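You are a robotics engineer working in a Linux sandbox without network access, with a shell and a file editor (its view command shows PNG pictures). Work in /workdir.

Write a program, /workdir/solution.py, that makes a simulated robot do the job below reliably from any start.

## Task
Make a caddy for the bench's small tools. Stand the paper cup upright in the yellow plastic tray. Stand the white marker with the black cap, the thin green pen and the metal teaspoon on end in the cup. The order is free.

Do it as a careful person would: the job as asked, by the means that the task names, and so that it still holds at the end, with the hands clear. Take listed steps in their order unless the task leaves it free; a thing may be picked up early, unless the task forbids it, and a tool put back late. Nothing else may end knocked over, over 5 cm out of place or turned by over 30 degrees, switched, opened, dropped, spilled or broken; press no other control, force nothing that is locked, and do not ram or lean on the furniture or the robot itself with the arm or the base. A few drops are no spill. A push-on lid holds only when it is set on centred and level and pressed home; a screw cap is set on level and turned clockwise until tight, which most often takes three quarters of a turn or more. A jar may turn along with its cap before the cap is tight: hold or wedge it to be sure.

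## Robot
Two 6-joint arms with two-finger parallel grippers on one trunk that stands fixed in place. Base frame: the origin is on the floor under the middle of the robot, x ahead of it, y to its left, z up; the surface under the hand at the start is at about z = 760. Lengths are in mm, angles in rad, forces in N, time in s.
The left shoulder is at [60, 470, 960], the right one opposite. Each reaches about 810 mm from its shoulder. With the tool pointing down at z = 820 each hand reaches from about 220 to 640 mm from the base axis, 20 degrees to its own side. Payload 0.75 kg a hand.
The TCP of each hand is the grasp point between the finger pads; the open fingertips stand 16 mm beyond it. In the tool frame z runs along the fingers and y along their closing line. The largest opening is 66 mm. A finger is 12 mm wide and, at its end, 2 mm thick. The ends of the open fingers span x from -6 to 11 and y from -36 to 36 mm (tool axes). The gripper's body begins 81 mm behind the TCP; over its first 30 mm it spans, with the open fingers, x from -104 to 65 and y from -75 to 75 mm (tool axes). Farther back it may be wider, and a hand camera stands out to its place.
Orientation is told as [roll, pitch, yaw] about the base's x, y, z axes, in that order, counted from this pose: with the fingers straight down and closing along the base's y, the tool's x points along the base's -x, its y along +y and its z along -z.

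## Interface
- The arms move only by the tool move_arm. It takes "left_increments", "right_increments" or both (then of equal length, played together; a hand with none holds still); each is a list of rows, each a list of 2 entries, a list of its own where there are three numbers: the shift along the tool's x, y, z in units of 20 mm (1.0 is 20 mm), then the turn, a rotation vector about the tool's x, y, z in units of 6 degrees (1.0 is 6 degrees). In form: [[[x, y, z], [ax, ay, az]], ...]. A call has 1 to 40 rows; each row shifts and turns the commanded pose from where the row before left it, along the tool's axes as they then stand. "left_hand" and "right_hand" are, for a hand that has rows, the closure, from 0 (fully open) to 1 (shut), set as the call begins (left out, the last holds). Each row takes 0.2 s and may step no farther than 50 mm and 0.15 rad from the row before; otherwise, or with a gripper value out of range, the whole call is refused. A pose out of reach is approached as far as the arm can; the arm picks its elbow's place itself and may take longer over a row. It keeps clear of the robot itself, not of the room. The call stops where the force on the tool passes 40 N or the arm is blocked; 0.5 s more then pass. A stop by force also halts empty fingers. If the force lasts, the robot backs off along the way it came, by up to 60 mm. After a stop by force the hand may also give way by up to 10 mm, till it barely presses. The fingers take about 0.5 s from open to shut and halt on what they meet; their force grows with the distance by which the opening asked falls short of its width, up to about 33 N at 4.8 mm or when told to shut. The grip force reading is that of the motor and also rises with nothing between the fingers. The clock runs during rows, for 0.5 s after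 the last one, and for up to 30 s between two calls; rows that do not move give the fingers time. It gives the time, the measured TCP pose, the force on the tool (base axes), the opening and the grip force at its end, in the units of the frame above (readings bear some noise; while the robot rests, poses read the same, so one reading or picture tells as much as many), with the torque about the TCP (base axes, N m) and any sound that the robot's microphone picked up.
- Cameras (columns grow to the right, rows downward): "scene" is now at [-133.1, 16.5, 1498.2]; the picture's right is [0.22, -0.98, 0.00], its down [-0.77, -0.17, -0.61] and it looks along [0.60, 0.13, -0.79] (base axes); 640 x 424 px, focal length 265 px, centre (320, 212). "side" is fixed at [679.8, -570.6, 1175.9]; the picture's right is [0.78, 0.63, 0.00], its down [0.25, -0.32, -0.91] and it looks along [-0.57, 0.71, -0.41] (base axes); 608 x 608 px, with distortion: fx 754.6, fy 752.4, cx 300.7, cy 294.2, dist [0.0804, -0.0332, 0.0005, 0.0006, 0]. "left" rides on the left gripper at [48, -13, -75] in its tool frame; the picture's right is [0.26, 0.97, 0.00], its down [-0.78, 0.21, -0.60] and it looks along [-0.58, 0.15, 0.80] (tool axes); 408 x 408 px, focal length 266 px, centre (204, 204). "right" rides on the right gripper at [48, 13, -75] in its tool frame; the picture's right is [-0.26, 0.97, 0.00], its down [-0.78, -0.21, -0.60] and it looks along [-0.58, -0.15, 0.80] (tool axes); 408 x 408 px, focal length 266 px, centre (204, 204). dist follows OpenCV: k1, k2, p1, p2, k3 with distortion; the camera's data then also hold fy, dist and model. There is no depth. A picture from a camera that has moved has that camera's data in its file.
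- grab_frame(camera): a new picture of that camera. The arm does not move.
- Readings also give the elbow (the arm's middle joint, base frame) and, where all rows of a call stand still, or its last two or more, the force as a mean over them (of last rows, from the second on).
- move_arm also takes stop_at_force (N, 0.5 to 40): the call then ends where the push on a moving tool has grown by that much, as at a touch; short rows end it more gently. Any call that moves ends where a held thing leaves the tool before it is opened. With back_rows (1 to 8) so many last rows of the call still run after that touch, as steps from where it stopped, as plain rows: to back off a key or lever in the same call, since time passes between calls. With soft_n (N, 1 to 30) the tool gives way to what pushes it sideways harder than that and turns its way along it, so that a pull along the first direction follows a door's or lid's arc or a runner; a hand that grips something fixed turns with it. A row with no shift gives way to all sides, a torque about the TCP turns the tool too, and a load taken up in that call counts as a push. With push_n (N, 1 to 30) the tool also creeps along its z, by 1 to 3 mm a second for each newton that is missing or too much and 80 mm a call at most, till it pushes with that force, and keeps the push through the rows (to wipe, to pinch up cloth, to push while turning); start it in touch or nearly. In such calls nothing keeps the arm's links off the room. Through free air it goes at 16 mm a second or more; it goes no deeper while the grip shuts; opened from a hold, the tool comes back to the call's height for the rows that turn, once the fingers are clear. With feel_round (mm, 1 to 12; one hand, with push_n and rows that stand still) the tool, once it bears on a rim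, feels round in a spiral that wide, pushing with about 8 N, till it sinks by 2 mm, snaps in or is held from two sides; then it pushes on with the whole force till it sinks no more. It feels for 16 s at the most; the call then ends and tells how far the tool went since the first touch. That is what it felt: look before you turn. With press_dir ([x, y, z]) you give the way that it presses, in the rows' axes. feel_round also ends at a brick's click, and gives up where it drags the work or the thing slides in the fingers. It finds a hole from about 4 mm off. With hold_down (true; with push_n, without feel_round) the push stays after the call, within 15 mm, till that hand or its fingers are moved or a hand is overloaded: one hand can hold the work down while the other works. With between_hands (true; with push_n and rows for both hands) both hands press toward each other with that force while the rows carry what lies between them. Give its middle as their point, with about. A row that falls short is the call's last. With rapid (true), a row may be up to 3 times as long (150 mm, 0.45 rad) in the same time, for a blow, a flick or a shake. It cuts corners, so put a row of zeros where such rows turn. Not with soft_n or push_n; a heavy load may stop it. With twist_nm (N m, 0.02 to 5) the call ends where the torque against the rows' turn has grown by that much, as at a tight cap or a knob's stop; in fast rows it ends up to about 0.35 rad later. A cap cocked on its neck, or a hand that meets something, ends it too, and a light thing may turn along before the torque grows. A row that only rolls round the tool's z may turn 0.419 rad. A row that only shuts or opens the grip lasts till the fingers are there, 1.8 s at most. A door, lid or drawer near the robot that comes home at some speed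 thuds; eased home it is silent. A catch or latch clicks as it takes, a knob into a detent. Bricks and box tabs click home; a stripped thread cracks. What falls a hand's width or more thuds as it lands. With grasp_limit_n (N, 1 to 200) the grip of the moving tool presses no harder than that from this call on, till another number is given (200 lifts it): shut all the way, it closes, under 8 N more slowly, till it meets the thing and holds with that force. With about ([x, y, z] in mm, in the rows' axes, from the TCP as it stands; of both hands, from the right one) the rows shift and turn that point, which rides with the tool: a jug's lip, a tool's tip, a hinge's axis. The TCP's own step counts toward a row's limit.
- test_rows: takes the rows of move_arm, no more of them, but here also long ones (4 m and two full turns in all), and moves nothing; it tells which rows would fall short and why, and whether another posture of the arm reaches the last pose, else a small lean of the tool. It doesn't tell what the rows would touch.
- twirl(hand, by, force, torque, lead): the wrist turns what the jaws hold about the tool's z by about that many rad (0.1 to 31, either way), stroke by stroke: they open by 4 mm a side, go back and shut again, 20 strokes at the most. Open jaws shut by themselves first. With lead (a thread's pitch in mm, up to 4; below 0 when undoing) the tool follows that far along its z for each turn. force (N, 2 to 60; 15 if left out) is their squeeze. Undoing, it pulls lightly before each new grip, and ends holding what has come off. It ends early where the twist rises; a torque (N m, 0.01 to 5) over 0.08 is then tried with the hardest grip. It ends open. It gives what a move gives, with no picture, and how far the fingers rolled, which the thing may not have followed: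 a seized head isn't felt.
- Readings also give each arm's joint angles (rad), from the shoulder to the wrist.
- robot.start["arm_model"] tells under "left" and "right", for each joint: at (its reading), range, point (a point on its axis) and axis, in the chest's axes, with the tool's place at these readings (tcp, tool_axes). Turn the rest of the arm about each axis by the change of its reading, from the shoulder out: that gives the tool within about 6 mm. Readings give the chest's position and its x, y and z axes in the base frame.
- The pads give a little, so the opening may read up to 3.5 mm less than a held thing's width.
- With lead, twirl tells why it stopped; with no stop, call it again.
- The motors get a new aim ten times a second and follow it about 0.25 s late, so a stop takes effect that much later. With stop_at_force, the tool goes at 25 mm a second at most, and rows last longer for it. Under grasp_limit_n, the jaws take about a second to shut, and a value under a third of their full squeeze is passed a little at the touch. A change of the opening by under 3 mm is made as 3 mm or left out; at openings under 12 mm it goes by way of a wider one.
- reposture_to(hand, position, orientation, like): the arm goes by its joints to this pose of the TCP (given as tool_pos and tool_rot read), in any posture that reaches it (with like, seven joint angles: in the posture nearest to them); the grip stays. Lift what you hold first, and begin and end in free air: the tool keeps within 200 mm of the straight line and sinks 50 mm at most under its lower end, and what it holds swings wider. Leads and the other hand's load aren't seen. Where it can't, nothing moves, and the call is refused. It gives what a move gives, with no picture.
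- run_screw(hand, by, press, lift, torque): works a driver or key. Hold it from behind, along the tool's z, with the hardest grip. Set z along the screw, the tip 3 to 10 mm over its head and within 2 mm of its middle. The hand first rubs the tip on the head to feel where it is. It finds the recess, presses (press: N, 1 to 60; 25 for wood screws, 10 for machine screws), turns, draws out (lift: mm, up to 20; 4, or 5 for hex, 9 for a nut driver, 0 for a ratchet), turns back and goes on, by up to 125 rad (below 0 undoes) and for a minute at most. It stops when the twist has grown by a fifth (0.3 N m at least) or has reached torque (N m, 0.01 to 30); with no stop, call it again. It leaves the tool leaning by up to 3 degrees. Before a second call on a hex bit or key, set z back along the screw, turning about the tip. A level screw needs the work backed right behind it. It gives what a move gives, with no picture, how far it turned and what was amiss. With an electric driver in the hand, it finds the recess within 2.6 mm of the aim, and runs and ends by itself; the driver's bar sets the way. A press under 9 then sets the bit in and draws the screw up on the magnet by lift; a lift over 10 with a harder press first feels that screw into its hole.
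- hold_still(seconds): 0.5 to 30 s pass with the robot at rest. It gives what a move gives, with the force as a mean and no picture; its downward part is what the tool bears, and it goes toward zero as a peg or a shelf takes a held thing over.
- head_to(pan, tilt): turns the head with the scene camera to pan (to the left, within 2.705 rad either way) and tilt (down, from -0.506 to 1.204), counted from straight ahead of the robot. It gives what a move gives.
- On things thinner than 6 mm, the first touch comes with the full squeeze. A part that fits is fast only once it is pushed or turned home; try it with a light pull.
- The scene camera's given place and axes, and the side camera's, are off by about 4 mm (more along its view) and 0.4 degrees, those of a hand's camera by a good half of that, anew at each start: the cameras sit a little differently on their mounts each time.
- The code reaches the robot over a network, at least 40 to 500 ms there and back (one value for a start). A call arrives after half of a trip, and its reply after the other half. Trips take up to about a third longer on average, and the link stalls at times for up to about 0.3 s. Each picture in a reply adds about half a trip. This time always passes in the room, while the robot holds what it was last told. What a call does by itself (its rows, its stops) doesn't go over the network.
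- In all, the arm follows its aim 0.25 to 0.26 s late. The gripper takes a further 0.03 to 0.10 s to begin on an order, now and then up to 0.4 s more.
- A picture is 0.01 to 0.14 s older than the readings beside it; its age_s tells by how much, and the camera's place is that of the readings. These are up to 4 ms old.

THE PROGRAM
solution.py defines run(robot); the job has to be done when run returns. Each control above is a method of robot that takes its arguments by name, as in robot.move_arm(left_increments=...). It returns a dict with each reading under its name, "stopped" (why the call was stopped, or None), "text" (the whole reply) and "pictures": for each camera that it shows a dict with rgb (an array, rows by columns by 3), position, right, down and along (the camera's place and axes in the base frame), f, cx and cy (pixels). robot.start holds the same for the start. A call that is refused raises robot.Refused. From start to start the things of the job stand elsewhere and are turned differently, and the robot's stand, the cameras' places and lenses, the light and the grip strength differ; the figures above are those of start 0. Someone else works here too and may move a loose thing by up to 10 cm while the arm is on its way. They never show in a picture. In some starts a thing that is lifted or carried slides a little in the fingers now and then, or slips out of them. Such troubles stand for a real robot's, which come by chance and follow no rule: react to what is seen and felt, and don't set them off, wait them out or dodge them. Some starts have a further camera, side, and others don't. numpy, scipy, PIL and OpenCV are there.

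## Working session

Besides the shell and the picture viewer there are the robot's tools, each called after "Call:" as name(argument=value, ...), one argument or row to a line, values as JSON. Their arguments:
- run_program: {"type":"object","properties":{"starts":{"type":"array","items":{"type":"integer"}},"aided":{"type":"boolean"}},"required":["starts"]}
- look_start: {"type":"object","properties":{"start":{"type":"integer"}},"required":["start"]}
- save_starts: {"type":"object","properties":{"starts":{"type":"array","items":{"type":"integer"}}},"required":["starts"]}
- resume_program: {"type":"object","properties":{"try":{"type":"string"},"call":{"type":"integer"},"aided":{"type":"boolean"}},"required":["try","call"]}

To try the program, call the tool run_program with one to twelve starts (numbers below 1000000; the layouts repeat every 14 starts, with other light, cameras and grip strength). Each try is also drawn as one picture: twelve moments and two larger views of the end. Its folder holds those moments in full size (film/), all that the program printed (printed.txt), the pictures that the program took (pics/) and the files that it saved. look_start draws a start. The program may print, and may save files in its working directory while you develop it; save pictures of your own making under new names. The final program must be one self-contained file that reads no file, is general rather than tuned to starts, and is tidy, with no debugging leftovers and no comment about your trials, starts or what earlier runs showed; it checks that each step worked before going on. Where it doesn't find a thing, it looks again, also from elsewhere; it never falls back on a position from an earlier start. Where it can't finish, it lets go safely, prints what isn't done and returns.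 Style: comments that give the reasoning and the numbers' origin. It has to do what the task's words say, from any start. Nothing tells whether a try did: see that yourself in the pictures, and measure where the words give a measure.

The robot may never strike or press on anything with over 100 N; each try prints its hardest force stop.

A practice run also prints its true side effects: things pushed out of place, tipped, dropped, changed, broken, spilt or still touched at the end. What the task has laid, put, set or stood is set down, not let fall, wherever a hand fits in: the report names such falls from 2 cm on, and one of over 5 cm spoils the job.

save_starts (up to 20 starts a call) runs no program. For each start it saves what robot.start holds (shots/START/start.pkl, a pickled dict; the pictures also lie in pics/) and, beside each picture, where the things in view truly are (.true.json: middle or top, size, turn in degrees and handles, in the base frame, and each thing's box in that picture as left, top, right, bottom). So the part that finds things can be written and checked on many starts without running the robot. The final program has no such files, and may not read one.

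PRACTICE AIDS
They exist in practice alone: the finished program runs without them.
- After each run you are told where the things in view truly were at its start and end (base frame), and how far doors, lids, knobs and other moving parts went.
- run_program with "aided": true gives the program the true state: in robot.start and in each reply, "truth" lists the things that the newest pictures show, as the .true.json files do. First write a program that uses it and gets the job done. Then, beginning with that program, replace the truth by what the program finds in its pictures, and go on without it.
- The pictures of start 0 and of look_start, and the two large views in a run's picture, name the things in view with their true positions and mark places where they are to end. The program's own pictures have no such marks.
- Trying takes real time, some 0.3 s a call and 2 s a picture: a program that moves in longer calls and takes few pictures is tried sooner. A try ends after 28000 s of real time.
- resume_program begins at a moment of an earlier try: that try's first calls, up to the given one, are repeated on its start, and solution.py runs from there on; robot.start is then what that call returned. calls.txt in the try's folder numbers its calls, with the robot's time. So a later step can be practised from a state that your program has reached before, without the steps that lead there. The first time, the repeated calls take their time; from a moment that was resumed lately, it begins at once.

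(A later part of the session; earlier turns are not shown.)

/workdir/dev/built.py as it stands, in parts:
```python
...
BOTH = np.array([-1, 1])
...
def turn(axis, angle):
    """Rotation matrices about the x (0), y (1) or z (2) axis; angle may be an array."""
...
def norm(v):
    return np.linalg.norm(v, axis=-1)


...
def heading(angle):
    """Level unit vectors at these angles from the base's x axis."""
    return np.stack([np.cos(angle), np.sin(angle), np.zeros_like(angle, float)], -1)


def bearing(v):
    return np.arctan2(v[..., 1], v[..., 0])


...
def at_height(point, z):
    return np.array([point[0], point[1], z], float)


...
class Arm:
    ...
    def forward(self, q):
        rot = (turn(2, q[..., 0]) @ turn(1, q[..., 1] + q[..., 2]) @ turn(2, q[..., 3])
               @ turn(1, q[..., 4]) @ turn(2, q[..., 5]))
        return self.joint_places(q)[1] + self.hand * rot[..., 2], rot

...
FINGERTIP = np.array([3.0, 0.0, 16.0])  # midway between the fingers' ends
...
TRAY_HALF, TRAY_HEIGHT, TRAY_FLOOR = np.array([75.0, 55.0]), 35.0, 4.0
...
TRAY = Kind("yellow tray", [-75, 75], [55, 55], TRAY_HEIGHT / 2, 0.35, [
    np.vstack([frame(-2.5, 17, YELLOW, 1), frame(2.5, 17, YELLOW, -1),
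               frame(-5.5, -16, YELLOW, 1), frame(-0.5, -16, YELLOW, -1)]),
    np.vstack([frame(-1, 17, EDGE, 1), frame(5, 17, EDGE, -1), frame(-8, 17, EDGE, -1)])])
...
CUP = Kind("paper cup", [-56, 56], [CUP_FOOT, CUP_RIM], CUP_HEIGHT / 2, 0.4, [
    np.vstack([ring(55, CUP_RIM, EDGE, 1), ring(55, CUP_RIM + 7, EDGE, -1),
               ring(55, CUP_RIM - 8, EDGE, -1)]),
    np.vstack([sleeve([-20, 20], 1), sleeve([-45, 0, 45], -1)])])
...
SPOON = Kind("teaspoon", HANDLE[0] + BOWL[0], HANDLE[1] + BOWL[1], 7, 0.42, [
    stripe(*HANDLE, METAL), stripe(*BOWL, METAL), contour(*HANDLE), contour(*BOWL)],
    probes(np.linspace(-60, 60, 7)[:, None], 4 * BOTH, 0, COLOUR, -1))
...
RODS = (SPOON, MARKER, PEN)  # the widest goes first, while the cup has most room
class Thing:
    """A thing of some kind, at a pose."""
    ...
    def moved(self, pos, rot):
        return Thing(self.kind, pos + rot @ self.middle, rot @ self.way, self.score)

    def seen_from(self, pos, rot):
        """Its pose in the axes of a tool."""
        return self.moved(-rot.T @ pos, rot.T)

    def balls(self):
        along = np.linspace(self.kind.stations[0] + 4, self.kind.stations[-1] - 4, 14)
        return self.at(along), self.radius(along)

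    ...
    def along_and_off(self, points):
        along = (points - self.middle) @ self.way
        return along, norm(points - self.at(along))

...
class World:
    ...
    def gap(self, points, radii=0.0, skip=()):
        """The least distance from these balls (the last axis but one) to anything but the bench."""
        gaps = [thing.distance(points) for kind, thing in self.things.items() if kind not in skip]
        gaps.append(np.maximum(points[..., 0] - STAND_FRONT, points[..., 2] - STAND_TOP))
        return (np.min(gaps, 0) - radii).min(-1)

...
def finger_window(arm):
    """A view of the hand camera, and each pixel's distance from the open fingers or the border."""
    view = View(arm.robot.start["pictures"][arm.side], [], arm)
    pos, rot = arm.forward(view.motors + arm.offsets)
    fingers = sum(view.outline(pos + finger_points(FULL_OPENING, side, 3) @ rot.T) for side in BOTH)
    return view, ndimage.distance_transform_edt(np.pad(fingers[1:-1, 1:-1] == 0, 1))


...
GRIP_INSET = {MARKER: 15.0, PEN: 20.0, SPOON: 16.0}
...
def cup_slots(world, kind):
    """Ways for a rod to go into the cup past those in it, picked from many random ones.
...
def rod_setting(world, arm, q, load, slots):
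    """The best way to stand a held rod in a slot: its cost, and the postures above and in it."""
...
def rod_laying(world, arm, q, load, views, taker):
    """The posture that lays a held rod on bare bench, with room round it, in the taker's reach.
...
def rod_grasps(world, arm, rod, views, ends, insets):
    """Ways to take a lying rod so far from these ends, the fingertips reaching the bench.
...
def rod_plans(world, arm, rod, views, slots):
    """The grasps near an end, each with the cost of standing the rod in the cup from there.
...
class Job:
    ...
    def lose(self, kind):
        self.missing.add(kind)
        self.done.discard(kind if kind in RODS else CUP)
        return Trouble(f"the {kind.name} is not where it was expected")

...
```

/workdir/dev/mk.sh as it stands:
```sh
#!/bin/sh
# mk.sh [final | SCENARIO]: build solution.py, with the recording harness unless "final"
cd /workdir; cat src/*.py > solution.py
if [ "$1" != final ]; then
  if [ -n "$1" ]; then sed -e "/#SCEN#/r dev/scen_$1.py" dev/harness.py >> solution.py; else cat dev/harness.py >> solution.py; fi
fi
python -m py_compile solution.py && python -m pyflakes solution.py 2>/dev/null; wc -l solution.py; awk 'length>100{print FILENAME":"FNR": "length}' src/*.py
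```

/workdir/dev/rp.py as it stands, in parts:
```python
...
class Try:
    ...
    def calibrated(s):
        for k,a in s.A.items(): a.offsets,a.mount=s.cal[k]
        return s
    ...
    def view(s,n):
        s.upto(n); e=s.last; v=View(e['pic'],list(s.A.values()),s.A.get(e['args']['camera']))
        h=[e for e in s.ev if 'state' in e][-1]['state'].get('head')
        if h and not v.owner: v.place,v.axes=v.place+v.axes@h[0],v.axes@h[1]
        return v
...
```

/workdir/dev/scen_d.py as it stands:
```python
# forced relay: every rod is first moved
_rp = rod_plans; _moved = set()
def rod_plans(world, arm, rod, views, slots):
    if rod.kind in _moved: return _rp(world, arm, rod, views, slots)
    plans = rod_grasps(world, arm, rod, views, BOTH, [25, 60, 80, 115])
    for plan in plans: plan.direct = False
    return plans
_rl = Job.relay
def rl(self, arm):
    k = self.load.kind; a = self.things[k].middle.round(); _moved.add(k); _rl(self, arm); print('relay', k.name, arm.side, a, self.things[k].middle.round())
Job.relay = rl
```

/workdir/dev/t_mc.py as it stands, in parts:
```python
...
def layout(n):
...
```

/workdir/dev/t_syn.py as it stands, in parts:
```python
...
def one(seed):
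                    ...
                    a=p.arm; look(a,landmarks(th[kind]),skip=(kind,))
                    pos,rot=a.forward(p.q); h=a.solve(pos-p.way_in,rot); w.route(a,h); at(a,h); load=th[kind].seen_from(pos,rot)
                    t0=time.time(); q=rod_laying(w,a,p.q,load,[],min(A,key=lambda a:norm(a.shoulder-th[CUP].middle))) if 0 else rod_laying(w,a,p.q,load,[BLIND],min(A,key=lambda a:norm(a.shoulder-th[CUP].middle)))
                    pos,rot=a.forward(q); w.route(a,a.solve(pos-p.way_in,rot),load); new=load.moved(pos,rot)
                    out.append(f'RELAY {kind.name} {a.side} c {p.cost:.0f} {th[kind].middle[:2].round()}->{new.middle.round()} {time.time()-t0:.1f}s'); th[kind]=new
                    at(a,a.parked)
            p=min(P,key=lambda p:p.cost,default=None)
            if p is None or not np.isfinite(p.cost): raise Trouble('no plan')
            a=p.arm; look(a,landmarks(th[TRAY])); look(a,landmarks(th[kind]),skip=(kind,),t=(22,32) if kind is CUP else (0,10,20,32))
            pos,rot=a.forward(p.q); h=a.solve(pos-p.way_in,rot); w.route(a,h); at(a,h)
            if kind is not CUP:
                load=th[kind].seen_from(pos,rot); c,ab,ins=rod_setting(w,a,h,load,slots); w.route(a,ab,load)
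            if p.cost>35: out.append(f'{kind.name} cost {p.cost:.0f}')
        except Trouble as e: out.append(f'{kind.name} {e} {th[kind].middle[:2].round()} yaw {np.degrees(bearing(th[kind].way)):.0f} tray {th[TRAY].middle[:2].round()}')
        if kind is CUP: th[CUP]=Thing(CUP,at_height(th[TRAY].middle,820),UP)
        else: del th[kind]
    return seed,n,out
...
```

```bash
cd /workdir; sed -i 's/look(a,landmarks(th\[TRAY\]));/look(a,landmarks(th[TRAY]),d=(240,280),skip=(TRAY,)) if kind is CUP else look(a,landmarks(th[TRAY]));/' dev/t_syn.py; (cd dev; OMP_NUM_THREADS=1 timeout 300 python t_syn.py 10,24,38,52,66,80,94,108,122,184,2,16,30,44,12,26,40,54 | cut -c1-200); cat > dev/scen_e.py <<'EOF'
# faked troubles: the cup is believed to be at a wrong place, the tray is lost with the cup in hand
_once = set()
def once(k):
    if k in _once: return False
    _once.add(k); return True
_ct, _gb = Job.confirm_tray, Job.get_bearings
def ct(self, view):
    if once('tray'): raise self.lose(TRAY)
    return _ct(self, view)
def gb(self):
    _gb(self); t = self.things[TRAY].middle; c = self.things[CUP]
    c.middle = at_height(t + [170, 200, 0] if t[1] < 400 else t + [-50, 280, 0], c.middle[2])
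Job.confirm_tray, Job.get_bearings = ct, gb
EOF
sh dev/mk.sh e
```

```text
10 10 ['RELAY teaspoon left c 4 [646. 245.]->[606. 365. 767.] 0.7s']
24 10 ['teaspoon no plan [684. 266.] yaw 71 tray [621. 597.]']
66 10 ['RELAY teaspoon left c 7 [702. 290.]->[642. 390. 767.] 0.6s', 'RELAY teaspoon left c 8 [642. 390.]->[502. 690. 767.] 0.6s']
80 10 ['teaspoon no plan [750. 324.] yaw -79 tray [594. 595.]']
108 10 ['marker cost 54']
122 10 ['teaspoon no plan [708. 315.] yaw 58 tray [597. 627.]']
1990 solution.py
```

Call:
run_program(
  starts=[1408,1410,1400],
  aided=true,
)

```text
start 1408: the program ran to its end; ended at 513 s after 230 calls; force stops 0; side effects: none; picture: runs/033_start1408/film.png
truly, at the start (base frame, mm): paper cup middle [445.0, 16.0, 816.0], turned -92.0 degrees; tester tray top [415.0, 204.0, 764.0], turned 116.0 degrees; marker pen middle [455.0, 382.0, 769.0], turned -158.0 degrees; paper cup top [445.0, 16.0, 765.0], turned -92.0 degrees; pen middle [414.0, 316.0, 765.0], turned -177.0 degrees; teaspoon middle [310.0, 46.0, 767.0], turned 8.0 degrees; tray for opened packs middle [415.0, 204.0, 777.0], turned 116.0 degrees; sponge middle [570.0, 30.0, 776.0]; tasting dish middle [570.0, 150.0, 775.0], turned -90.0 degrees; microfibre cloth middle [579.0, -199.0, 773.0], its own corners [[589.0, -130.0, 763.0], [658.0, -226.0, 774.0], [585.0, -313.0, 778.0], [465.0, -152.0, 763.0]], 56% lying open; tasting dish middle [570.0, 250.0, 775.0], turned -90.0 degrees; stock card middle [570.0, 440.0, 760.0], turned -87.0 degrees
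truly, at the end (base frame, mm): paper cup middle [413.0, 203.0, 820.0], turned 37.0 degrees; tester tray top [415.0, 204.0, 764.0], turned 116.0 degrees; marker pen middle [415.0, 195.0, 833.0], turned -85.0 degrees; paper cup top [413.0, 203.0, 769.0], turned 37.0 degrees; pen middle [382.0, 199.0, 838.0], turned -139.0 degrees; teaspoon middle [402.0, 183.0, 835.0], turned 66.0 degrees
truly, parts that move: relish carton front flap turns from 0 (shut) to 150 (open) degrees: -0 at the start, -0 to -0 on the way, -0 at the end; clear key slides from 0 (shut) to 3 (open) mm: -0 at the start, -0 to -0 on the way, -0 at the end; print key slides from 0 (shut) to 3 (open) mm: -0 at the start, -0 to -0 on the way, -0 at the end; spray bottle trigger turns from 0 (shut) to 20 (open) degrees: -0 at the start, -0 to -0 on the way, -0 at the end; check scale tare button slides from 0 (shut) to 2 (open) mm: -0 at the start, -0 to -0 on the way, -0 at the end; relish carton left flap turns from 0 (shut) to 150 (open) degrees: -0 at the start, -0 to -0 on the way, -0 at the end; relish carton back flap turns from 0 (shut) to 150 (open) degrees: -0 at the start, -0 to -0 on the way, -0 at the end; right stock cupboard door turns from 0 (shut) to 108 (open) degrees: 0 at the start, 0 to 0 on the way, 0 at the end
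the paper cup is not where it was expected
the yellow tray is not where it was expected
cpu 36

start 1410: the program ran to its end; ended at 394 s after 208 calls; force stops 0; side effects: none; picture: runs/033_start1410/film.png
truly, at the start (base frame, mm): paper cup middle [665.0, 493.0, 816.0], turned -125.0 degrees; tester tray top [587.0, 587.0, 764.0], turned -45.0 degrees; marker pen middle [529.0, 760.0, 769.0], turned -135.0 degrees; paper cup top [665.0, 493.0, 765.0], turned -125.0 degrees; pen middle [460.0, 627.0, 765.0], turned 85.0 degrees; teaspoon middle [675.0, 295.0, 767.0], turned -42.0 degrees; tray for opened packs middle [587.0, 587.0, 777.0], turned -45.0 degrees; tasting dish middle [650.0, 722.0, 775.0], turned -45.0 degrees
truly, at the end (base frame, mm): paper cup middle [583.0, 588.0, 820.0], turned -39.0 degrees; tester tray top [587.0, 587.0, 764.0], turned -45.0 degrees; marker pen middle [599.0, 590.0, 834.0], turned -42.0 degrees; paper cup top [583.0, 588.0, 769.0], turned -39.0 degrees; pen middle [579.0, 574.0, 833.0], turned -51.0 degrees; teaspoon middle [593.0, 573.0, 834.0], turned 107.0 degrees
truly, parts that move: relish carton front flap turns from 0 (shut) to 150 (open) degrees: -0 at the start, -0 to -0 on the way, -0 at the end; label printer hood turns from 0 (shut) to 100 (open) degrees: -0 at the start, -0 to -0 on the way, -0 at the end; check scale tare button slides from 0 (shut) to 2 (open) mm: -0 at the start, -0 to -0 on the way, -0 at the end; clear key slides from 0 (shut) to 3 (open) mm: -0 at the start, -0 to -0 on the way, -0 at the end; print key slides from 0 (shut) to 3 (open) mm: -0 at the start, -0 to -0 on the way, -0 at the end; relish carton back flap turns from 0 (shut) to 150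 (open) degrees: -0 at the start, -0 to -0 on the way, -0 at the end; right stock cupboard door turns from 0 (shut) to 108 (open) degrees: 0 at the start, 0 to 0 on the way, 0 at the end; left stock cupboard door turns from 0 (shut) to 108 (open) degrees: 0 at the start, 0 to 0 on the way, 0 at the end
the paper cup is not where it was expected
the yellow tray is not where it was expected
cpu 28

start 1400: the program ran to its end; ended at 532 s after 225 calls; force stops 0; side effects: none; picture: runs/033_start1400/film.png
truly, at the start (base frame, mm): paper cup middle [390.0, -163.0, 816.0], turned 26.0 degrees; tester tray top [380.0, 50.0, 764.0], turned -90.0 degrees; marker pen middle [370.0, 143.0, 769.0], turned -4.0 degrees; paper cup top [390.0, -163.0, 765.0], turned 26.0 degrees; pen middle [305.0, 258.0, 765.0], turned 42.0 degrees; teaspoon middle [251.0, -58.0, 767.0], turned -89.0 degrees; tray for opened packs middle [380.0, 50.0, 777.0], turned -90.0 degrees; tasting dish middle [520.0, 100.0, 775.0], turned -90.0 degrees; sponge middle [520.0, -120.0, 776.0]; tasting dish middle [520.0, 0.0, 775.0], turned -90.0 degrees; stock card middle [520.0, 290.0, 760.0], turned -87.0 degrees; microfibre cloth middle [529.0, -349.0, 773.0], its own corners [[539.0, -280.0, 763.0], [608.0, -376.0, 774.0], [535.0, -463.0, 778.0], [415.0, -302.0, 763.0]], 56% lying open; ink pad middle [650.0, 220.0, 768.0], turned -90.0 degrees; rubber stamp middle [650.0, 355.0, 799.0], turned -90.0 degrees
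truly, at the end (base frame, mm): paper cup middle [379.0, 53.0, 820.0], turned 137.0 degrees; tester tray top [380.0, 50.0, 764.0], turned -90.0 degrees; marker pen middle [374.0, 29.0, 837.0], turned 72.0 degrees; paper cup top [379.0, 53.0, 769.0], turned 137.0 degrees; pen middle [400.0, 65.0, 837.0], turned 52.0 degrees; teaspoon middle [375.0, 74.0, 834.0], turned -60.0 degrees; mint dip lid middle [537.0, 842.0, 858.0], turned -58.0 degrees; mint dip jar middle [537.0, 842.0, 814.0], turned -58.0 degrees
truly, parts that move: relish carton front flap turns from 0 (shut) to 150 (open) degrees: -0 at the start, -0 to -0 on the way, -0 at the end; check scale tare button slides from 0 (shut) to 2 (open) mm: -0 at the start, -0 to -0 on the way, -0 at the end; spray bottle trigger turns from 0 (shut) to 20 (open) degrees: -0 at the start, -0 to -0 on the way, -0 at the end; relish carton back flap turns from 0 (shut) to 150 (open) degrees: -0 at the start, -0 to -0 on the way, -0 at the end; clear key slides from 0 (shut) to 3 (open) mm: -0 at the start, -0 to -0 on the way, -0 at the end; print key slides from 0 (shut) to 3 (open) mm: -0 at the start, -0 to -0 on the way, -0 at the end; label printer hood turns from 0 (shut) to 100 (open) degrees: -0 at the start, -0 to -0 on the way, -0 at the end
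the paper cup is not where it was expected
the yellow tray is not where it was expected
cpu 38
```

```bash
cd /workdir/dev; cat > t_mc2.py <<'EOF'
from t_mc import *
def one(n):
    A,w=layout(n); V=finger_window(A[0])[0]; out=[]; rng=np.random.default_rng(n)
    for kind in [k for k in RODS if k in w.things and k.name[0] in sys.argv[1]]:
        home=w.things[kind]; slots=cup_slots(w,kind); tot=rel=0; bad=[]
        for a in np.arange(16)*np.pi/8:
          for d in (60,100):
            rod=Thing(kind,home.middle+d*heading(a),home.way); m,r=rod.balls()
            loc=(m-w.things[TRAY].middle)@turn(2,bearing(w.things[TRAY].way))
            if w.gap(m,r,(kind,))<8 or m[:,0].min()<195 or (abs(loc[:,:2])<TRAY_HALF).all(1).any(): continue
            tot+=1; w.things[kind]=rod; w.haunts=[*w.c0,rod.middle]
            ok=any(np.isfinite(rod_setting(w,arm,p.q,rod.seen_from(*arm.forward(p.q)),slots)[0]) for arm in A for p in sorted(rod_grasps(w,arm,rod,[V],[-1] if kind is SPOON else BOTH,[GRIP_INSET[kind]]),key=lambda p:p.cost)[:6])
            if not ok:
                if any(rod_grasps(w,arm,rod,[V],BOTH,[25,60,80,115]) for arm in A): rel+=1
                else: bad.append(rod.middle[:2].round().tolist())
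        w.things[kind]=home; out.append(f'{kind.name[:3]} relay {rel} none {len(bad)}/{tot} {bad}')
    return f'{n} '+'; '.join(out)
if __name__=='__main__':
    with mp.Pool(2) as p: print('\n'.join(p.map(one,range(14))))
EOF
OMP_NUM_THREADS=1 timeout 560 python t_mc2.py tmp
```

```text
0 tea relay 5 none 0/17 []; mar relay 0 none 0/15 []; pen relay 0 none 0/24 []
1 tea relay 0 none 0/29 []; mar relay 0 none 0/24 []; pen relay 0 none 0/20 []
2 tea relay 0 none 0/32 []; mar relay 0 none 0/27 []; pen relay 0 none 0/29 []
3 tea relay 0 none 0/23 []; mar relay 0 none 0/23 []; pen relay 0 none 0/24 []
4 tea relay 0 none 0/26 []; mar relay 0 none 0/15 []; pen relay 0 none 0/20 []
5 tea relay 0 none 0/29 []; mar relay 0 none 0/26 []; pen relay 0 none 0/27 []
6 tea relay 0 none 0/24 []; mar relay 0 none 0/28 []; pen relay 0 none 0/14 []
7 tea relay 1 none 0/14 []; mar relay 0 none 0/19 []; pen relay 0 none 0/21 []
8 tea relay 0 none 0/19 []; mar relay 0 none 0/20 []; pen relay 0 none 0/11 []
9 tea relay 0 none 0/27 []; mar relay 0 none 0/21 []; pen relay 0 none 0/21 []
10 tea relay 0 none 2/32 [[775.0, 295.0], [767.0, 257.0]]; mar relay 0 none 0/25 []; pen relay 0 none 0/18 []
11 tea relay 2 none 0/28 []; mar relay 0 none 0/18 []; pen relay 0 none 0/26 []
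12 tea relay 0 none 0/29 []; mar relay 0 none 0/24 []; pen relay 0 none 0/13 []
13 tea relay 2 none 0/19 []; mar relay 0 none 0/26 []; pen relay 0 none 0/26 []
```

```bash
cd /workdir/dev; cat > t_mc3.py <<'EOF'
from t_mc import *
import ev as EVM
from rp import Try
RUN={0:'033_1400',7:'027_49',11:'029_67',13:'029_69'}
def one(n):
    A,w=layout(n); V=finger_window(A[0])[0]; out=[]; kind=SPOON
    t=Try(RUN[n]).calibrated(); head=t.view(t.pics[0])
    home=w.things[kind]; slots=cup_slots(w,kind)
    cup0=[e for e in t.ev if e['type']=='out' and e['tag'].startswith('take_stock')][-1]['state']['things']['paper cup'][0]
    def best(rod):
        w.things[kind]=rod
        return min([p for arm in A for p in rod_plans(w,arm,rod,[head],slots) if np.isfinite(p.cost)],key=lambda p:(not p.direct,p.cost),default=None)
    for a in np.arange(16)*np.pi/8:
      for d in (60,100):
        rod=Thing(kind,home.middle+d*heading(a),home.way); m,r=rod.balls()
        loc=(m-w.things[TRAY].middle)@turn(2,bearing(w.things[TRAY].way))
        if w.gap(m,r,(kind,))<8 or m[:,0].min()<195 or (abs(loc[:,:2])<TRAY_HALF).all(1).any(): continue
        w.things[kind]=rod; w.haunts=[*w.c0,cup0,rod.middle]
        if any(np.isfinite(rod_setting(w,arm,p.q,rod.seen_from(*arm.forward(p.q)),slots)[0]) for arm in A for p in sorted(rod_grasps(w,arm,rod,[V],[-1],[16]),key=lambda p:p.cost)[:6]): continue
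        p=best(rod)
        if p.direct: continue
        load=rod.seen_from(*p.arm.forward(p.q)); q=rod_laying(w,p.arm,p.q,load,[head],min(A,key=lambda a:norm(a.shoulder-w.things[CUP].middle)))
        new=load.moved(*p.arm.forward(q)); p2=best(new); tip=p.arm.forward(p.q)
        out.append(f'{n} {rod.middle[:2].round()} {p.arm.side} cost {p.cost:.0f} station {rod.along_and_off(tip[0]+tip[1]@FINGERTIP)[0]:.0f} lean {np.degrees(np.arcsin(abs(tip[1][2,1]))):.0f} -> {new.middle[:2].round()} direct {p2.direct} {p2.cost:.0f}')
    return '\n'.join(out)
if __name__=='__main__':
    with mp.Pool(2) as p: print('\n'.join(p.map(one,RUN)))
EOF
OMP_NUM_THREADS=1 timeout 560 python t_mc3.py
```

```text
0 [293. -16.] right cost 4 station 45 lean 0 -> [273. -36.] direct True 13
0 [213.  34.] left cost 31 station 10 lean 14 -> [333. 214.] direct True 12
0 [209. -16.] right cost 35 station 10 lean 14 -> [309. -76.] direct True 22
0 [ 209. -100.] right cost 35 station 10 lean 14 -> [ 309. -120.] direct True 12
0 [ 213. -150.] right cost 30 station 10 lean 14 -> [ 313. -130.] direct True 12
7 [337. 120.] left cost 4 station 45 lean 0 -> [357. 380.] direct True 11
11 [216.  39.] left cost 14 station 8 lean 0 -> [296.  59.] direct True 14
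11 [ 216. -103.] right cost 14 station 8 lean 0 -> [296.  37.] direct True 14
13 [212. -29.] left cost 35 station 9 lean 14 -> [352. 151.] direct True 11
13 [ 212. -105.] right cost 34 station 9 lean 14 -> [332.  95.] direct True 12
```

```bash
cd /workdir; sed -e 's/if rod.kind in _moved:/if rod.kind in _moved or rod.kind is not SPOON:/; s/BOTH, \[25, 60, 80, 115\]/[1], [25]/' dev/scen_d.py > dev/scen_f.py; sh dev/mk.sh f
```

```text
1988 solution.py
```

Call:
run_program(
  starts=[70,77],
  aided=true,
)

```text
start 70: the program ran to its end; ended at 437 s after 202 calls; force stops 0; side effects: none; picture: runs/034_start70/film.png
truly, at the start (base frame, mm): paper cup middle [390.0, -163.0, 816.0], turned 26.0 degrees; tester tray top [380.0, 50.0, 764.0], turned -90.0 degrees; marker pen middle [370.0, 143.0, 769.0], turned -4.0 degrees; paper cup top [390.0, -163.0, 765.0], turned 26.0 degrees; pen middle [305.0, 258.0, 765.0], turned 42.0 degrees; teaspoon middle [251.0, -58.0, 767.0], turned -89.0 degrees; tray for opened packs middle [380.0, 50.0, 777.0], turned -90.0 degrees; tasting dish middle [520.0, 100.0, 775.0], turned -90.0 degrees; stock card middle [520.0, 290.0, 760.0], turned -87.0 degrees; tasting dish middle [520.0, 0.0, 775.0], turned -90.0 degrees; sponge middle [520.0, -120.0, 776.0]; ink pad middle [650.0, 220.0, 768.0], turned -90.0 degrees; rubber stamp middle [650.0, 355.0, 799.0], turned -90.0 degrees; microfibre cloth middle [529.0, -349.0, 773.0], its own corners [[539.0, -280.0, 763.0], [608.0, -376.0, 774.0], [535.0, -463.0, 778.0], [415.0, -302.0, 763.0]], 56% lying open; check scale tare button middle [779.0, 145.0, 779.0], slid to -0.0 (shut 0.0, open 2.0)
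truly, at the end (base frame, mm): paper cup middle [376.0, 47.0, 820.0], turned 77.0 degrees; tester tray top [380.0, 50.0, 764.0], turned -90.0 degrees; marker pen middle [369.0, 24.0, 837.0], turned 69.0 degrees; paper cup top [376.0, 48.0, 769.0], turned 77.0 degrees; pen middle [382.0, 22.0, 837.0], turned -121.0 degrees; teaspoon middle [375.0, 67.0, 834.0], turned -57.0 degrees; mint dip lid middle [537.0, 842.0, 858.0], turned -58.0 degrees; mint dip jar middle [537.0, 842.0, 814.0], turned -58.0 degrees
truly, parts that move: check scale tare button slides from 0 (shut) to 2 (open) mm: -0 at the start, -0 to -0 on the way, -0 at the end; clear key slides from 0 (shut) to 3 (open) mm: -0 at the start, -0 to -0 on the way, -0 at the end; print key slides from 0 (shut) to 3 (open) mm: -0 at the start, -0 to -0 on the way, -0 at the end; power switch slides from 0 (shut) to 10 (open) mm: 10 at the start, 10 to 10 on the way, 10 at the end; relish carton front flap turns from 0 (shut) to 150 (open) degrees: -0 at the start, -0 to -0 on the way, -0 at the end
relay teaspoon right [249. -60. 767.] [269. -40. 769.]
cpu 35

start 77: the program ran to its end; ended at 437 s after 198 calls; force stops 0; side effects: none; picture: runs/034_start77/film.png
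truly, at the start (base frame, mm): paper cup middle [351.0, 117.0, 816.0], turned 97.0 degrees; tester tray top [380.0, 250.0, 764.0], turned -90.0 degrees; marker pen middle [319.0, 468.0, 769.0], turned -4.0 degrees; paper cup top [351.0, 117.0, 765.0], turned 97.0 degrees; pen middle [353.0, 521.0, 765.0], turned 6.0 degrees; teaspoon middle [245.0, 82.0, 767.0], turned -115.0 degrees; sponge middle [520.0, 80.0, 776.0]; tray for opened packs middle [380.0, 250.0, 777.0], turned -90.0 degrees; tasting dish middle [520.0, 200.0, 775.0], turned -90.0 degrees; microfibre cloth middle [529.0, -149.0, 773.0], its own corners [[539.0, -80.0, 763.0], [608.0, -176.0, 774.0], [535.0, -263.0, 778.0], [415.0, -102.0, 763.0]], 56% lying open; stock card middle [520.0, 490.0, 760.0], turned -87.0 degrees; tasting dish middle [520.0, 300.0, 775.0], turned -90.0 degrees; ink pad middle [650.0, 420.0, 768.0], turned -90.0 degrees; rubber stamp middle [650.0, 555.0, 799.0], turned -90.0 degrees
truly, at the end (base frame, mm): paper cup middle [380.0, 250.0, 820.0], turned 176.0 degrees; marker pen middle [399.0, 243.0, 836.0], turned -49.0 degrees; paper cup top [380.0, 250.0, 769.0], turned 176.0 degrees; pen middle [363.0, 238.0, 834.0], turned -114.0 degrees; teaspoon middle [378.0, 229.0, 835.0], turned 113.0 degrees
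truly, parts that move: clear key slides from 0 (shut) to 3 (open) mm: -0 at the start, -0 to -0 on the way, -0 at the end; print key slides from 0 (shut) to 3 (open) mm: -0 at the start, -0 to -0 on the way, -0 at the end; relish carton front flap turns from 0 (shut) to 150 (open) degrees: -0 at the start, -0 to -0 on the way, -0 at the end; relish carton back flap turns from 0 (shut) to 150 (open) degrees: -0 at the start, -0 to -0 on the way, -0 at the end; label printer hood turns from 0 (shut) to 100 (open) degrees: -0 at the start, -0 to -0 on the way, -0 at the end
relay teaspoon left [243.  78. 767.] [342. 377. 772.]
the pen has been moved
cpu 39
```

```bash
cd /workdir/dev; for s in 70 77; do python ev.py 034_$s 60 135 | grep -E "teaspo|TROUBLE" | cut -c1-170 | head -16; echo; done
```

```text
  >> stand_rod teaspoon
  << plan teaspoon cost 2.9 right op 55.0
  << locate teaspoon right teaspo (249,-60,767) e(-2,-2,0) t0 s0.77; 
  << plan teaspoon cost 3.0 right op 55.0
84 r t192 (258,-101,833) op 27.3 F33.2 teaspo->(254,-53,826) y-88 t1 
85 r t196 (298,-78,834) op 27.3 F33.1 teaspo->(271,-37,826) y-58 t1 
86 r t198 (296,-81,777) op 27.3 F33.7 teaspo->(270,-40,769) y-58 t0 
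87 r t200 (296,-81,777) op 55.3 F0.1 teaspo->(270,-40,767) y-58 t0 
  << let_go right teaspo (269,-40,769) e(-1,0,2) t0 s0.77; 
  >> stand_rod teaspoon
  << plan teaspoon cost 10.6 right op 22.96103896103896
  << locate teaspoon right teaspo (267,-40,767) e(-3,0,0) t0 s0.73; 
  << plan teaspoon cost 12.6 right op 22.96103896103896
106 r t228 (243,2,828) op 8.0 F33.2 teaspo->(270,-41,821) y-57 t0 
108 r t233 (348,64,1048) op 8.0 F32.8 teaspo->(356,56,998) y-69 t73 
109 r t234 (349,65,1050) op 8.0 F33.2 teaspo->(357,57,1000) y-70 t73 

  >> stand_rod teaspoon
  << plan teaspoon cost 52.5 left op 43.0
  << locate teaspoon left teaspo (243,78,767) e(-2,-4,0) t0 s0.59; 
  << plan teaspoon cost 54.0 left op 43.0
86 l t218 (231,42,833) op 27.0 F32.4 teaspo->(246,83,822) y-115 t1 
87 l t224 (305,374,837) op 26.9 F33.2 teaspo->(344,381,822) y-175 t1 
88 l t226 (304,371,787) op 26.9 F32.4 teaspo->(344,380,772) y-175 t0 
89 l t229 (304,371,787) op 42.8 F0.0 teaspo->(344,380,767) y-175 t0 
  << let_go left teaspo (342,377,772) e(-2,-3,5) t0 s0.59; 
  >> stand_rod teaspoon
  << plan teaspoon cost 9.7 left op 34.96103896103896
  << locate teaspoon left teaspo (342,377,767) e(-2,-3,0) t0 s0.63; 
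  << plan teaspoon cost 9.1 left op 34.96103896103896
109 l t257 (401,387,829) op 8.0 F32.8 teaspo->(344,380,820) y-175 t1 
111 l t263 (387,231,1046) op 8.0 F33.3 teaspo->(384,239,996) y105 t77 
112 l t264 (387,230,1048) op 8.0 F32.9 teaspo->(384,238,998) y106 t77 
```

```bash
cd /workdir; sh dev/mk.sh final; rm -rf /tmp/src_v035; cp -r src /tmp/src_v035; md5sum solution.py; sed -n '/    def locate/,/    def find(/p' solution.py
```

```text
1917 solution.py
a6f6453c67f23bc7ab824e867ec1bccc  solution.py
    def locate(self, kind, arm, guess, near=None):
        """Look at a resting thing closely, following it if it has been moved."""
        # From straight above, the cup's white rim is lost against its wall and the bench. Over
        # the tray the fingers stay higher than the cup, which may have been moved there unseen.
        how = {CUP: {"tilts": (22, 32)}, TRAY: {"distances": (240, 280)}}.get(kind, {})
        look = functools.partial(self.look, arm, skip=(kind,), **how)
        for _ in range(3):
            self.views = [look(landmarks(guess), near=near)]
            seen = self.best_fit(kind, self.views, guess.middle, 140)
            if seen.score < 0.5 * kind.least:
                raise self.lose(kind)
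            if norm((seen.middle - guess.middle)[:2]) < 25:
                break
            guess = seen
        # One view cannot tell heights: a weak fit may be other things' edges on the bench, or a
        # rod that has fallen or been pushed onto something.
        if kind in self.missing or seen.score < 1.15 * kind.least:
            self.views.append(look(landmarks(seen), apart=self.views))
            seen.score = refit(seen, self.views).score
            if kind in RODS:
                propped = find_propped(seen, self.views)
                seen.score = max(seen.score, propped.score)
                if propped.at(BOTH * kind.length / 2)[:, 2].max() > BENCH + kind.height + 8:
                    seen = propped
        # Away from where the things have been, a weak fit is more likely to be something else.
        far = beyond(seen.middle, self.world.haunts) > 200
        if seen.score < (1.1 if far else 0.85) * kind.least:
            raise self.lose(kind)
        self.note(seen)
        self.world.haunts.append(seen.middle.copy())

    def search(self, kind):
        """Look for a thing where the head suggests, and then all round where it was lost."""
        last = at_height(self.things.get(kind, self.things[TRAY]).middle, BENCH)
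        self.park()
        hint = self.best_fit(kind, [self.view()], (last + self.things[TRAY].middle) / 2, 450)
        spots = level_grid(last, 450, 150, BENCH).reshape(-1, 3)
        spots = spots[np.argsort(norm(spots - last))]
        spots = spots[(spots[:, 0] > STAND_FRONT + 30) & (self.world.roof(spots) < BENCH + 80)]
        for spot in [hint.middle] * int(hint.score > 0.7 * kind.least) + list(spots):
            for arm in sorted(self.calibrated, key=lambda arm: norm(arm.shoulder - spot)):
                try:
                    patch = spot + 70 * heading(np.arange(6) * np.pi / 3)
                    view = self.look(arm, patch, (280, 330), skip=(CUP,))
                except Trouble:
                    continue
                guess = self.best_fit(kind, [view], spot, 180)
                if guess.score > 0.6 * kind.least:
                    with contextlib.suppress(Trouble):
                        return self.locate(kind, arm, guess)
                break
        raise NotFound(f"the {kind.name} cannot be found")

    def find(self, *kinds):
```

Call:
run_program(
  starts=[28000,28001,28002,28003,28004,28005,28006],
)

```text
start 28000: the program ran to its end; ended at 514 s after 225 calls; force stops 0; side effects: none; picture: runs/035_start28000/film.png
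truly, at the start (base frame, mm): paper cup middle [390.0, -163.0, 816.0], turned 26.0 degrees; tester tray top [380.0, 50.0, 764.0], turned -90.0 degrees; marker pen middle [370.0, 143.0, 769.0], turned -4.0 degrees; paper cup top [390.0, -163.0, 765.0], turned 26.0 degrees; pen middle [305.0, 258.0, 765.0], turned 42.0 degrees; teaspoon middle [251.0, -58.0, 767.0], turned -89.0 degrees; sponge middle [520.0, -120.0, 776.0]; tray for opened packs middle [380.0, 50.0, 777.0], turned -90.0 degrees; tasting dish middle [520.0, 0.0, 775.0], turned -90.0 degrees; tasting dish middle [520.0, 100.0, 775.0], turned -90.0 degrees; microfibre cloth middle [529.0, -349.0, 773.0], its own corners [[539.0, -280.0, 763.0], [608.0, -376.0, 774.0], [535.0, -463.0, 778.0], [415.0, -302.0, 763.0]], 56% lying open; stock card middle [520.0, 290.0, 760.0], turned -87.0 degrees; ink pad middle [650.0, 220.0, 768.0], turned -90.0 degrees
truly, at the end (base frame, mm): paper cup middle [377.0, 51.0, 820.0], turned 120.0 degrees; tester tray top [380.0, 50.0, 764.0], turned -90.0 degrees; marker pen middle [360.0, 44.0, 836.0], turned -14.0 degrees; paper cup top [377.0, 51.0, 769.0], turned 120.0 degrees; pen middle [376.0, 39.0, 832.0], turned 35.0 degrees; teaspoon middle [364.0, 65.0, 835.0], turned -42.0 degrees; mint dip lid middle [537.0, 842.0, 858.0], turned -58.0 degrees; mint dip jar middle [537.0, 842.0, 814.0], turned -58.0 degrees
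truly, parts that move: relish carton front flap turns from 0 (shut) to 150 (open) degrees: -0 at the start, -0 to -0 on the way, -0 at the end; spray bottle trigger turns from 0 (shut) to 20 (open) degrees: -0 at the start, -0 to -0 on the way, -0 at the end
the paper cup has been moved
stopped in row 5 (right hand): the held thing left the tool

start 28001: the program ran to its end; ended at 483 s after 199 calls; force stops 0; side effects: none; picture: runs/035_start28001/film.png
truly, at the start (base frame, mm): paper cup middle [410.0, 0.0, 816.0], turned 43.0 degrees; tester tray top [398.0, 226.0, 764.0], turned 176.0 degrees; marker pen middle [483.0, 399.0, 769.0], turned -87.0 degrees; paper cup top [410.0, 0.0, 765.0], turned 43.0 degrees; pen middle [352.0, 403.0, 765.0], turned 132.0 degrees; teaspoon middle [291.0, -23.0, 767.0], turned 105.0 degrees; tray for opened packs middle [398.0, 226.0, 777.0], turned 176.0 degrees; stock card middle [570.0, 440.0, 760.0], turned -87.0 degrees; tasting dish middle [570.0, 250.0, 775.0], turned -90.0 degrees; sponge middle [570.0, 30.0, 776.0]; ink pad middle [700.0, 370.0, 768.0], turned -90.0 degrees; tasting dish middle [570.0, 150.0, 775.0], turned -90.0 degrees; rubber stamp middle [700.0, 505.0, 799.0], turned -90.0 degrees; microfibre cloth middle [579.0, -199.0, 773.0], its own corners [[589.0, -130.0, 763.0], [658.0, -226.0, 774.0], [585.0, -313.0, 778.0], [465.0, -152.0, 763.0]], 56% lying open
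truly, at the end (base frame, mm): paper cup middle [401.0, 226.0, 820.0], turned 166.0 degrees; tester tray top [398.0, 226.0, 764.0], turned 176.0 degrees; marker pen middle [409.0, 236.0, 837.0], turned -91.0 degrees; paper cup top [401.0, 226.0, 769.0], turned 166.0 degrees; pen middle [402.0, 246.0, 834.0], turned -146.0 degrees; teaspoon middle [400.0, 199.0, 834.0], turned 85.0 degrees
truly, parts that move: relish carton front flap turns from 0 (shut) to 150 (open) degrees: -0 at the start, -0 to -0 on the way, -0 at the end; clear key slides from 0 (shut) to 3 (open) mm: -0 at the start, -0 to -0 on the way, -0 at the end; right stock cupboard door turns from 0 (shut) to 108 (open) degrees: 0 at the start, 0 to 0 on the way, 0 at the end; check scale tare button slides from 0 (shut) to 2 (open) mm: -0 at the start, -0 to -0 on the way, -0 at the end; left stock cupboard door turns from 0 (shut) to 108 (open) degrees: 0 at the start, 0 to 0 on the way, 0 at the end

start 28002: the program ran to its end; ended at 428 s after 211 calls; force stops 0; side effects: none; picture: runs/035_start28002/film.png
truly, at the start (base frame, mm): paper cup middle [542.0, -178.0, 816.0], turned -156.0 degrees; tester tray top [515.0, -10.0, 764.0], turned -15.0 degrees; marker pen middle [497.0, 215.0, 769.0], turned -122.0 degrees; paper cup top [542.0, -178.0, 765.0], turned -156.0 degrees; pen middle [360.0, 140.0, 765.0], turned -84.0 degrees; teaspoon middle [396.0, -220.0, 767.0], turned 145.0 degrees; tray for opened packs middle [515.0, -10.0, 777.0], turned -15.0 degrees; sponge middle [670.0, -170.0, 776.0]; tasting dish middle [670.0, -50.0, 775.0], turned -90.0 degrees; microfibre cloth middle [679.0, -399.0, 773.0], its own corners [[689.0, -330.0,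 763.0], [758.0, -426.0, 774.0], [685.0, -513.0, 778.0], [565.0, -352.0, 763.0]], 56% lying open
truly, at the end (base frame, mm): paper cup middle [508.0, -4.0, 820.0], turned -97.0 degrees; tester tray top [515.0, -10.0, 764.0], turned -15.0 degrees; marker pen middle [488.0, -4.0, 836.0], turned -87.0 degrees; paper cup top [508.0, -4.0, 769.0], turned -97.0 degrees; pen middle [521.0, 20.0, 838.0], turned 53.0 degrees; teaspoon middle [520.0, -15.0, 834.0], turned 140.0 degrees
truly, parts that move: spray bottle trigger turns from 0 (shut) to 20 (open) degrees: -0 at the start, -0 to -0 on the way, -0 at the end; relish carton front flap turns from 0 (shut) to 150 (open) degrees: -0 at the start, -0 to -0 on the way, -0 at the end; right stock cupboard door turns from 0 (shut) to 108 (open) degrees: 0 at the start, 0 to 0 on the way, 0 at the end; left stock cupboard door turns from 0 (shut) to 108 (open) degrees: 0 at the start, 0 to 0 on the way, 0 at the end; check scale tare button slides from 0 (shut) to 2 (open) mm: -0 at the start, -0 to -0 on the way, -0 at the end
stopped in row 8 (right hand): the held thing left the tool

start 28003: the program ran to its end; ended at 497 s after 197 calls; force stops 0; side effects: none; picture: runs/035_start28003/film.png
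truly, at the start (base frame, mm): paper cup middle [433.0, -62.0, 816.0], turned -100.0 degrees; tester tray top [391.0, 161.0, 764.0], turned -111.0 degrees; marker pen middle [468.0, 424.0, 769.0], turned -146.0 degrees; paper cup top [433.0, -62.0, 765.0], turned -100.0 degrees; pen middle [349.0, 411.0, 765.0], turned -120.0 degrees; teaspoon middle [353.0, -11.0, 767.0], turned 89.0 degrees; tray for opened packs middle [391.0, 161.0, 777.0], turned -111.0 degrees; sponge middle [570.0, 30.0, 776.0]; tasting dish middle [570.0, 250.0, 775.0], turned -90.0 degrees; microfibre cloth middle [579.0, -199.0, 773.0], its own corners [[589.0, -130.0, 763.0], [658.0, -226.0, 774.0], [585.0, -313.0, 778.0], [465.0, -152.0, 763.0]], 56% lying open; stock card middle [570.0, 440.0, 760.0], turned -87.0 degrees; tasting dish middle [570.0, 150.0, 775.0], turned -90.0 degrees; ink pad middle [700.0, 370.0, 768.0], turned -90.0 degrees
truly, at the end (base frame, mm): paper cup middle [395.0, 159.0, 820.0], turned -14.0 degrees; tester tray top [391.0, 161.0, 764.0], turned -111.0 degrees; marker pen middle [377.0, 150.0, 835.0], turned 176.0 degrees; paper cup top [395.0, 159.0, 769.0], turned -14.0 degrees; pen middle [408.0, 141.0, 836.0], turned -93.0 degrees; teaspoon middle [388.0, 183.0, 836.0], turned -48.0 degrees
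truly, parts that move: relish carton front flap turns from 0 (shut) to 150 (open) degrees: -0 at the start, -0 to -0 on the way, -0 at the end; spray bottle trigger turns from 0 (shut) to 20 (open) degrees: -0 at the start, -0 to -0 on the way, -0 at the end; relish carton back flap turns from 0 (shut) to 150 (open) degrees: -0 at the start, -0 to -0 on the way, -0 at the end; right stock cupboard door turns from 0 (shut) to 108 (open) degrees: 0 at the start, 0 to 0 on the way, 0 at the end; left stock cupboard door turns from 0 (shut) to 108 (open) degrees: 0 at the start, 0 to 0 on the way, 0 at the end

start 28004: the program ran to its end; ended at 446 s after 182 calls; force stops 0; side effects: none; picture: runs/035_start28004/film.png
truly, at the start (base frame, mm): paper cup middle [399.0, -114.0, 816.0], turned 162.0 degrees; tester tray top [360.0, 42.0, 764.0], turned -89.0 degrees; marker pen middle [414.0, 191.0, 769.0], turned -72.0 degrees; paper cup top [399.0, -114.0, 765.0], turned 162.0 degrees; pen middle [326.0, 297.0, 765.0], turned -175.0 degrees; teaspoon middle [320.0, -212.0, 767.0], turned 9.0 degrees; tray for opened packs middle [360.0, 42.0, 777.0], turned -89.0 degrees; sponge middle [520.0, -120.0, 776.0]; tasting dish middle [520.0, 100.0, 775.0], turned -90.0 degrees; tasting dish middle [520.0, 0.0, 775.0], turned -90.0 degrees; stock card middle [520.0, 290.0, 760.0], turned -87.0 degrees; microfibre cloth middle [529.0, -349.0, 773.0], its own corners [[539.0, -280.0, 763.0], [608.0, -376.0, 774.0], [535.0, -463.0, 778.0], [415.0, -302.0, 763.0]], 56% lying open; ink pad middle [650.0, 220.0, 768.0], turned -90.0 degrees
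truly, at the end (base frame, mm): paper cup middle [362.0, 41.0, 820.0], turned -81.0 degrees; tester tray top [360.0, 42.0, 764.0], turned -89.0 degrees; marker pen middle [356.0, 18.0, 837.0], turned 72.0 degrees; paper cup top [362.0, 41.0, 769.0], turned -81.0 degrees; pen middle [385.0, 55.0, 839.0], turned -143.0 degrees; teaspoon middle [358.0, 66.0, 836.0], turned -52.0 degrees; mint dip lid middle [537.0, 842.0, 858.0], turned -58.0 degrees; mint dip jar middle [537.0, 842.0, 814.0], turned -58.0 degrees
truly, parts that move: relish carton front flap turns from 0 (shut) to 150 (open) degrees: -0 at the start, -0 to -0 on the way, -0 at the end; clear key slides from 0 (shut) to 3 (open) mm: -0 at the start, -0 to -0 on the way, -0 at the end; spray bottle trigger turns from 0 (shut) to 20 (open) degrees: -0 at the start, -0 to -0 on the way, -0 at the end; right stock cupboard door turns from 0 (shut) to 108 (open) degrees: 0 at the start, 0 to 0 on the way, 0 at the end; check scale tare button slides from 0 (shut) to 2 (open) mm: -0 at the start, -0 to -0 on the way, -0 at the end; print key slides from 0 (shut) to 3 (open) mm: -0 at the start, -0 to -0 on the way, -0 at the end

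start 28005: the program ran to its end; ended at 483 s after 182 calls; force stops 0; side effects: none; picture: runs/035_start28005/film.png
truly, at the start (base frame, mm): paper cup middle [426.0, 26.0, 816.0], turned 7.0 degrees; tester tray top [401.0, 179.0, 764.0], turned 78.0 degrees; marker pen middle [451.0, 326.0, 769.0], turned -2.0 degrees; paper cup top [426.0, 26.0, 765.0], turned 7.0 degrees; pen middle [319.0, 455.0, 765.0], turned 139.0 degrees; teaspoon middle [295.0, -56.0, 767.0], turned 101.0 degrees; tray for opened packs middle [401.0, 179.0, 777.0], turned 78.0 degrees; sponge middle [570.0, 30.0, 776.0]; tasting dish middle [570.0, 150.0, 775.0], turned -90.0 degrees; tasting dish middle [570.0, 250.0, 775.0], turned -90.0 degrees; stock card middle [570.0, 440.0, 760.0], turned -87.0 degrees; microfibre cloth middle [579.0, -199.0, 773.0], its own corners [[589.0, -130.0, 763.0], [658.0, -226.0, 774.0], [585.0, -313.0, 778.0], [465.0, -152.0, 763.0]], 56% lying open; ink pad middle [700.0, 370.0, 768.0], turned -90.0 degrees; rubber stamp middle [700.0, 505.0, 799.0], turned -90.0 degrees
truly, at the end (base frame, mm): paper cup middle [402.0, 179.0, 820.0], turned 115.0 degrees; tester tray top [401.0, 179.0, 764.0], turned 78.0 degrees; marker pen middle [403.0, 159.0, 836.0], turned -115.0 degrees; paper cup top [402.0, 179.0, 769.0], turned 115.0 degrees; pen middle [406.0, 192.0, 833.0], turned -118.0 degrees; teaspoon middle [389.0, 200.0, 836.0], turned -71.0 degrees
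truly, parts that move: relish carton front flap turns from 0 (shut) to 150 (open) degrees: -0 at the start, -0 to -0 on the way, -0 at the end; clear key slides from 0 (shut) to 3 (open) mm: -0 at the start, -0 to -0 on the way, -0 at the end; spray bottle trigger turns from 0 (shut) to 20 (open) degrees: -0 at the start, -0 to -0 on the way, -0 at the end; right stock cupboard door turns from 0 (shut) to 108 (open) degrees: 0 at the start, 0 to 0 on the way, 0 at the end; check scale tare button slides from 0 (shut) to 2 (open) mm: -0 at the start, -0 to -0 on the way, -0 at the end; left stock cupboard door turns from 0 (shut) to 108 (open) degrees: 0 at the start, 0 to 0 on the way, 0 at the end

start 28006: the program ran to its end; ended at 493 s after 196 calls; force stops 0; side effects: none; picture: runs/035_start28006/film.png
truly, at the start (base frame, mm): paper cup middle [437.0, 69.0, 816.0], turned -82.0 degrees; tester tray top [430.0, 200.0, 764.0], turned -90.0 degrees; marker pen middle [418.0, 433.0, 769.0], turned -114.0 degrees; paper cup top [437.0, 69.0, 765.0], turned -82.0 degrees; pen middle [385.0, 288.0, 765.0], turned -174.0 degrees; teaspoon middle [313.0, -93.0, 767.0], turned -3.0 degrees; sponge middle [570.0, 30.0, 776.0]; tray for opened packs middle [430.0, 200.0, 777.0], turned -90.0 degrees; microfibre cloth middle [579.0, -199.0, 773.0], its own corners [[589.0, -130.0, 763.0], [658.0, -226.0, 774.0], [585.0, -313.0, 778.0], [465.0, -152.0, 763.0]], 56% lying open; tasting dish middle [570.0, 150.0, 775.0], turned -90.0 degrees; stock card middle [570.0, 440.0, 760.0], turned -87.0 degrees; tasting dish middle [570.0, 250.0, 775.0], turned -90.0 degrees; ink pad middle [700.0, 370.0, 768.0], turned -90.0 degrees; rubber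 stamp middle [700.0, 505.0, 799.0], turned -90.0 degrees
truly, at the end (base frame, mm): paper cup middle [431.0, 200.0, 820.0], turned -81.0 degrees; tester tray top [430.0, 200.0, 764.0], turned -90.0 degrees; marker pen middle [423.0, 209.0, 836.0], turned -90.0 degrees; paper cup top [431.0, 200.0, 769.0], turned -81.0 degrees; pen middle [439.0, 188.0, 831.0], turned -92.0 degrees; teaspoon middle [428.0, 175.0, 836.0], turned 110.0 degrees
truly, parts that move: clear key slides from 0 (shut) to 3 (open) mm: -0 at the start, -0 to -0 on the way, -0 at the end; print key slides from 0 (shut) to 3 (open) mm: -0 at the start, -0 to -0 on the way, -0 at the end; relish carton front flap turns from 0 (shut) to 150 (open) degrees: -0 at the start, -0 to -0 on the way, -0 at the end; relish carton back flap turns from 0 (shut) to 150 (open) degrees: -0 at the start, -0 to -0 on the way, -0 at the end; check scale tare button slides from 0 (shut) to 2 (open) mm: -0 at the start, -0 to -0 on the way, -0 at the end; right stock cupboard door turns from 0 (shut) to 108 (open) degrees: 0 at the start, 0 to 0 on the way, 0 at the end; left stock cupboard door turns from 0 (shut) to 108 (open) degrees: 0 at the start, 0 to 0 on the way, 0 at the end
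the paper cup has been moved
the teaspoon has been moved
```

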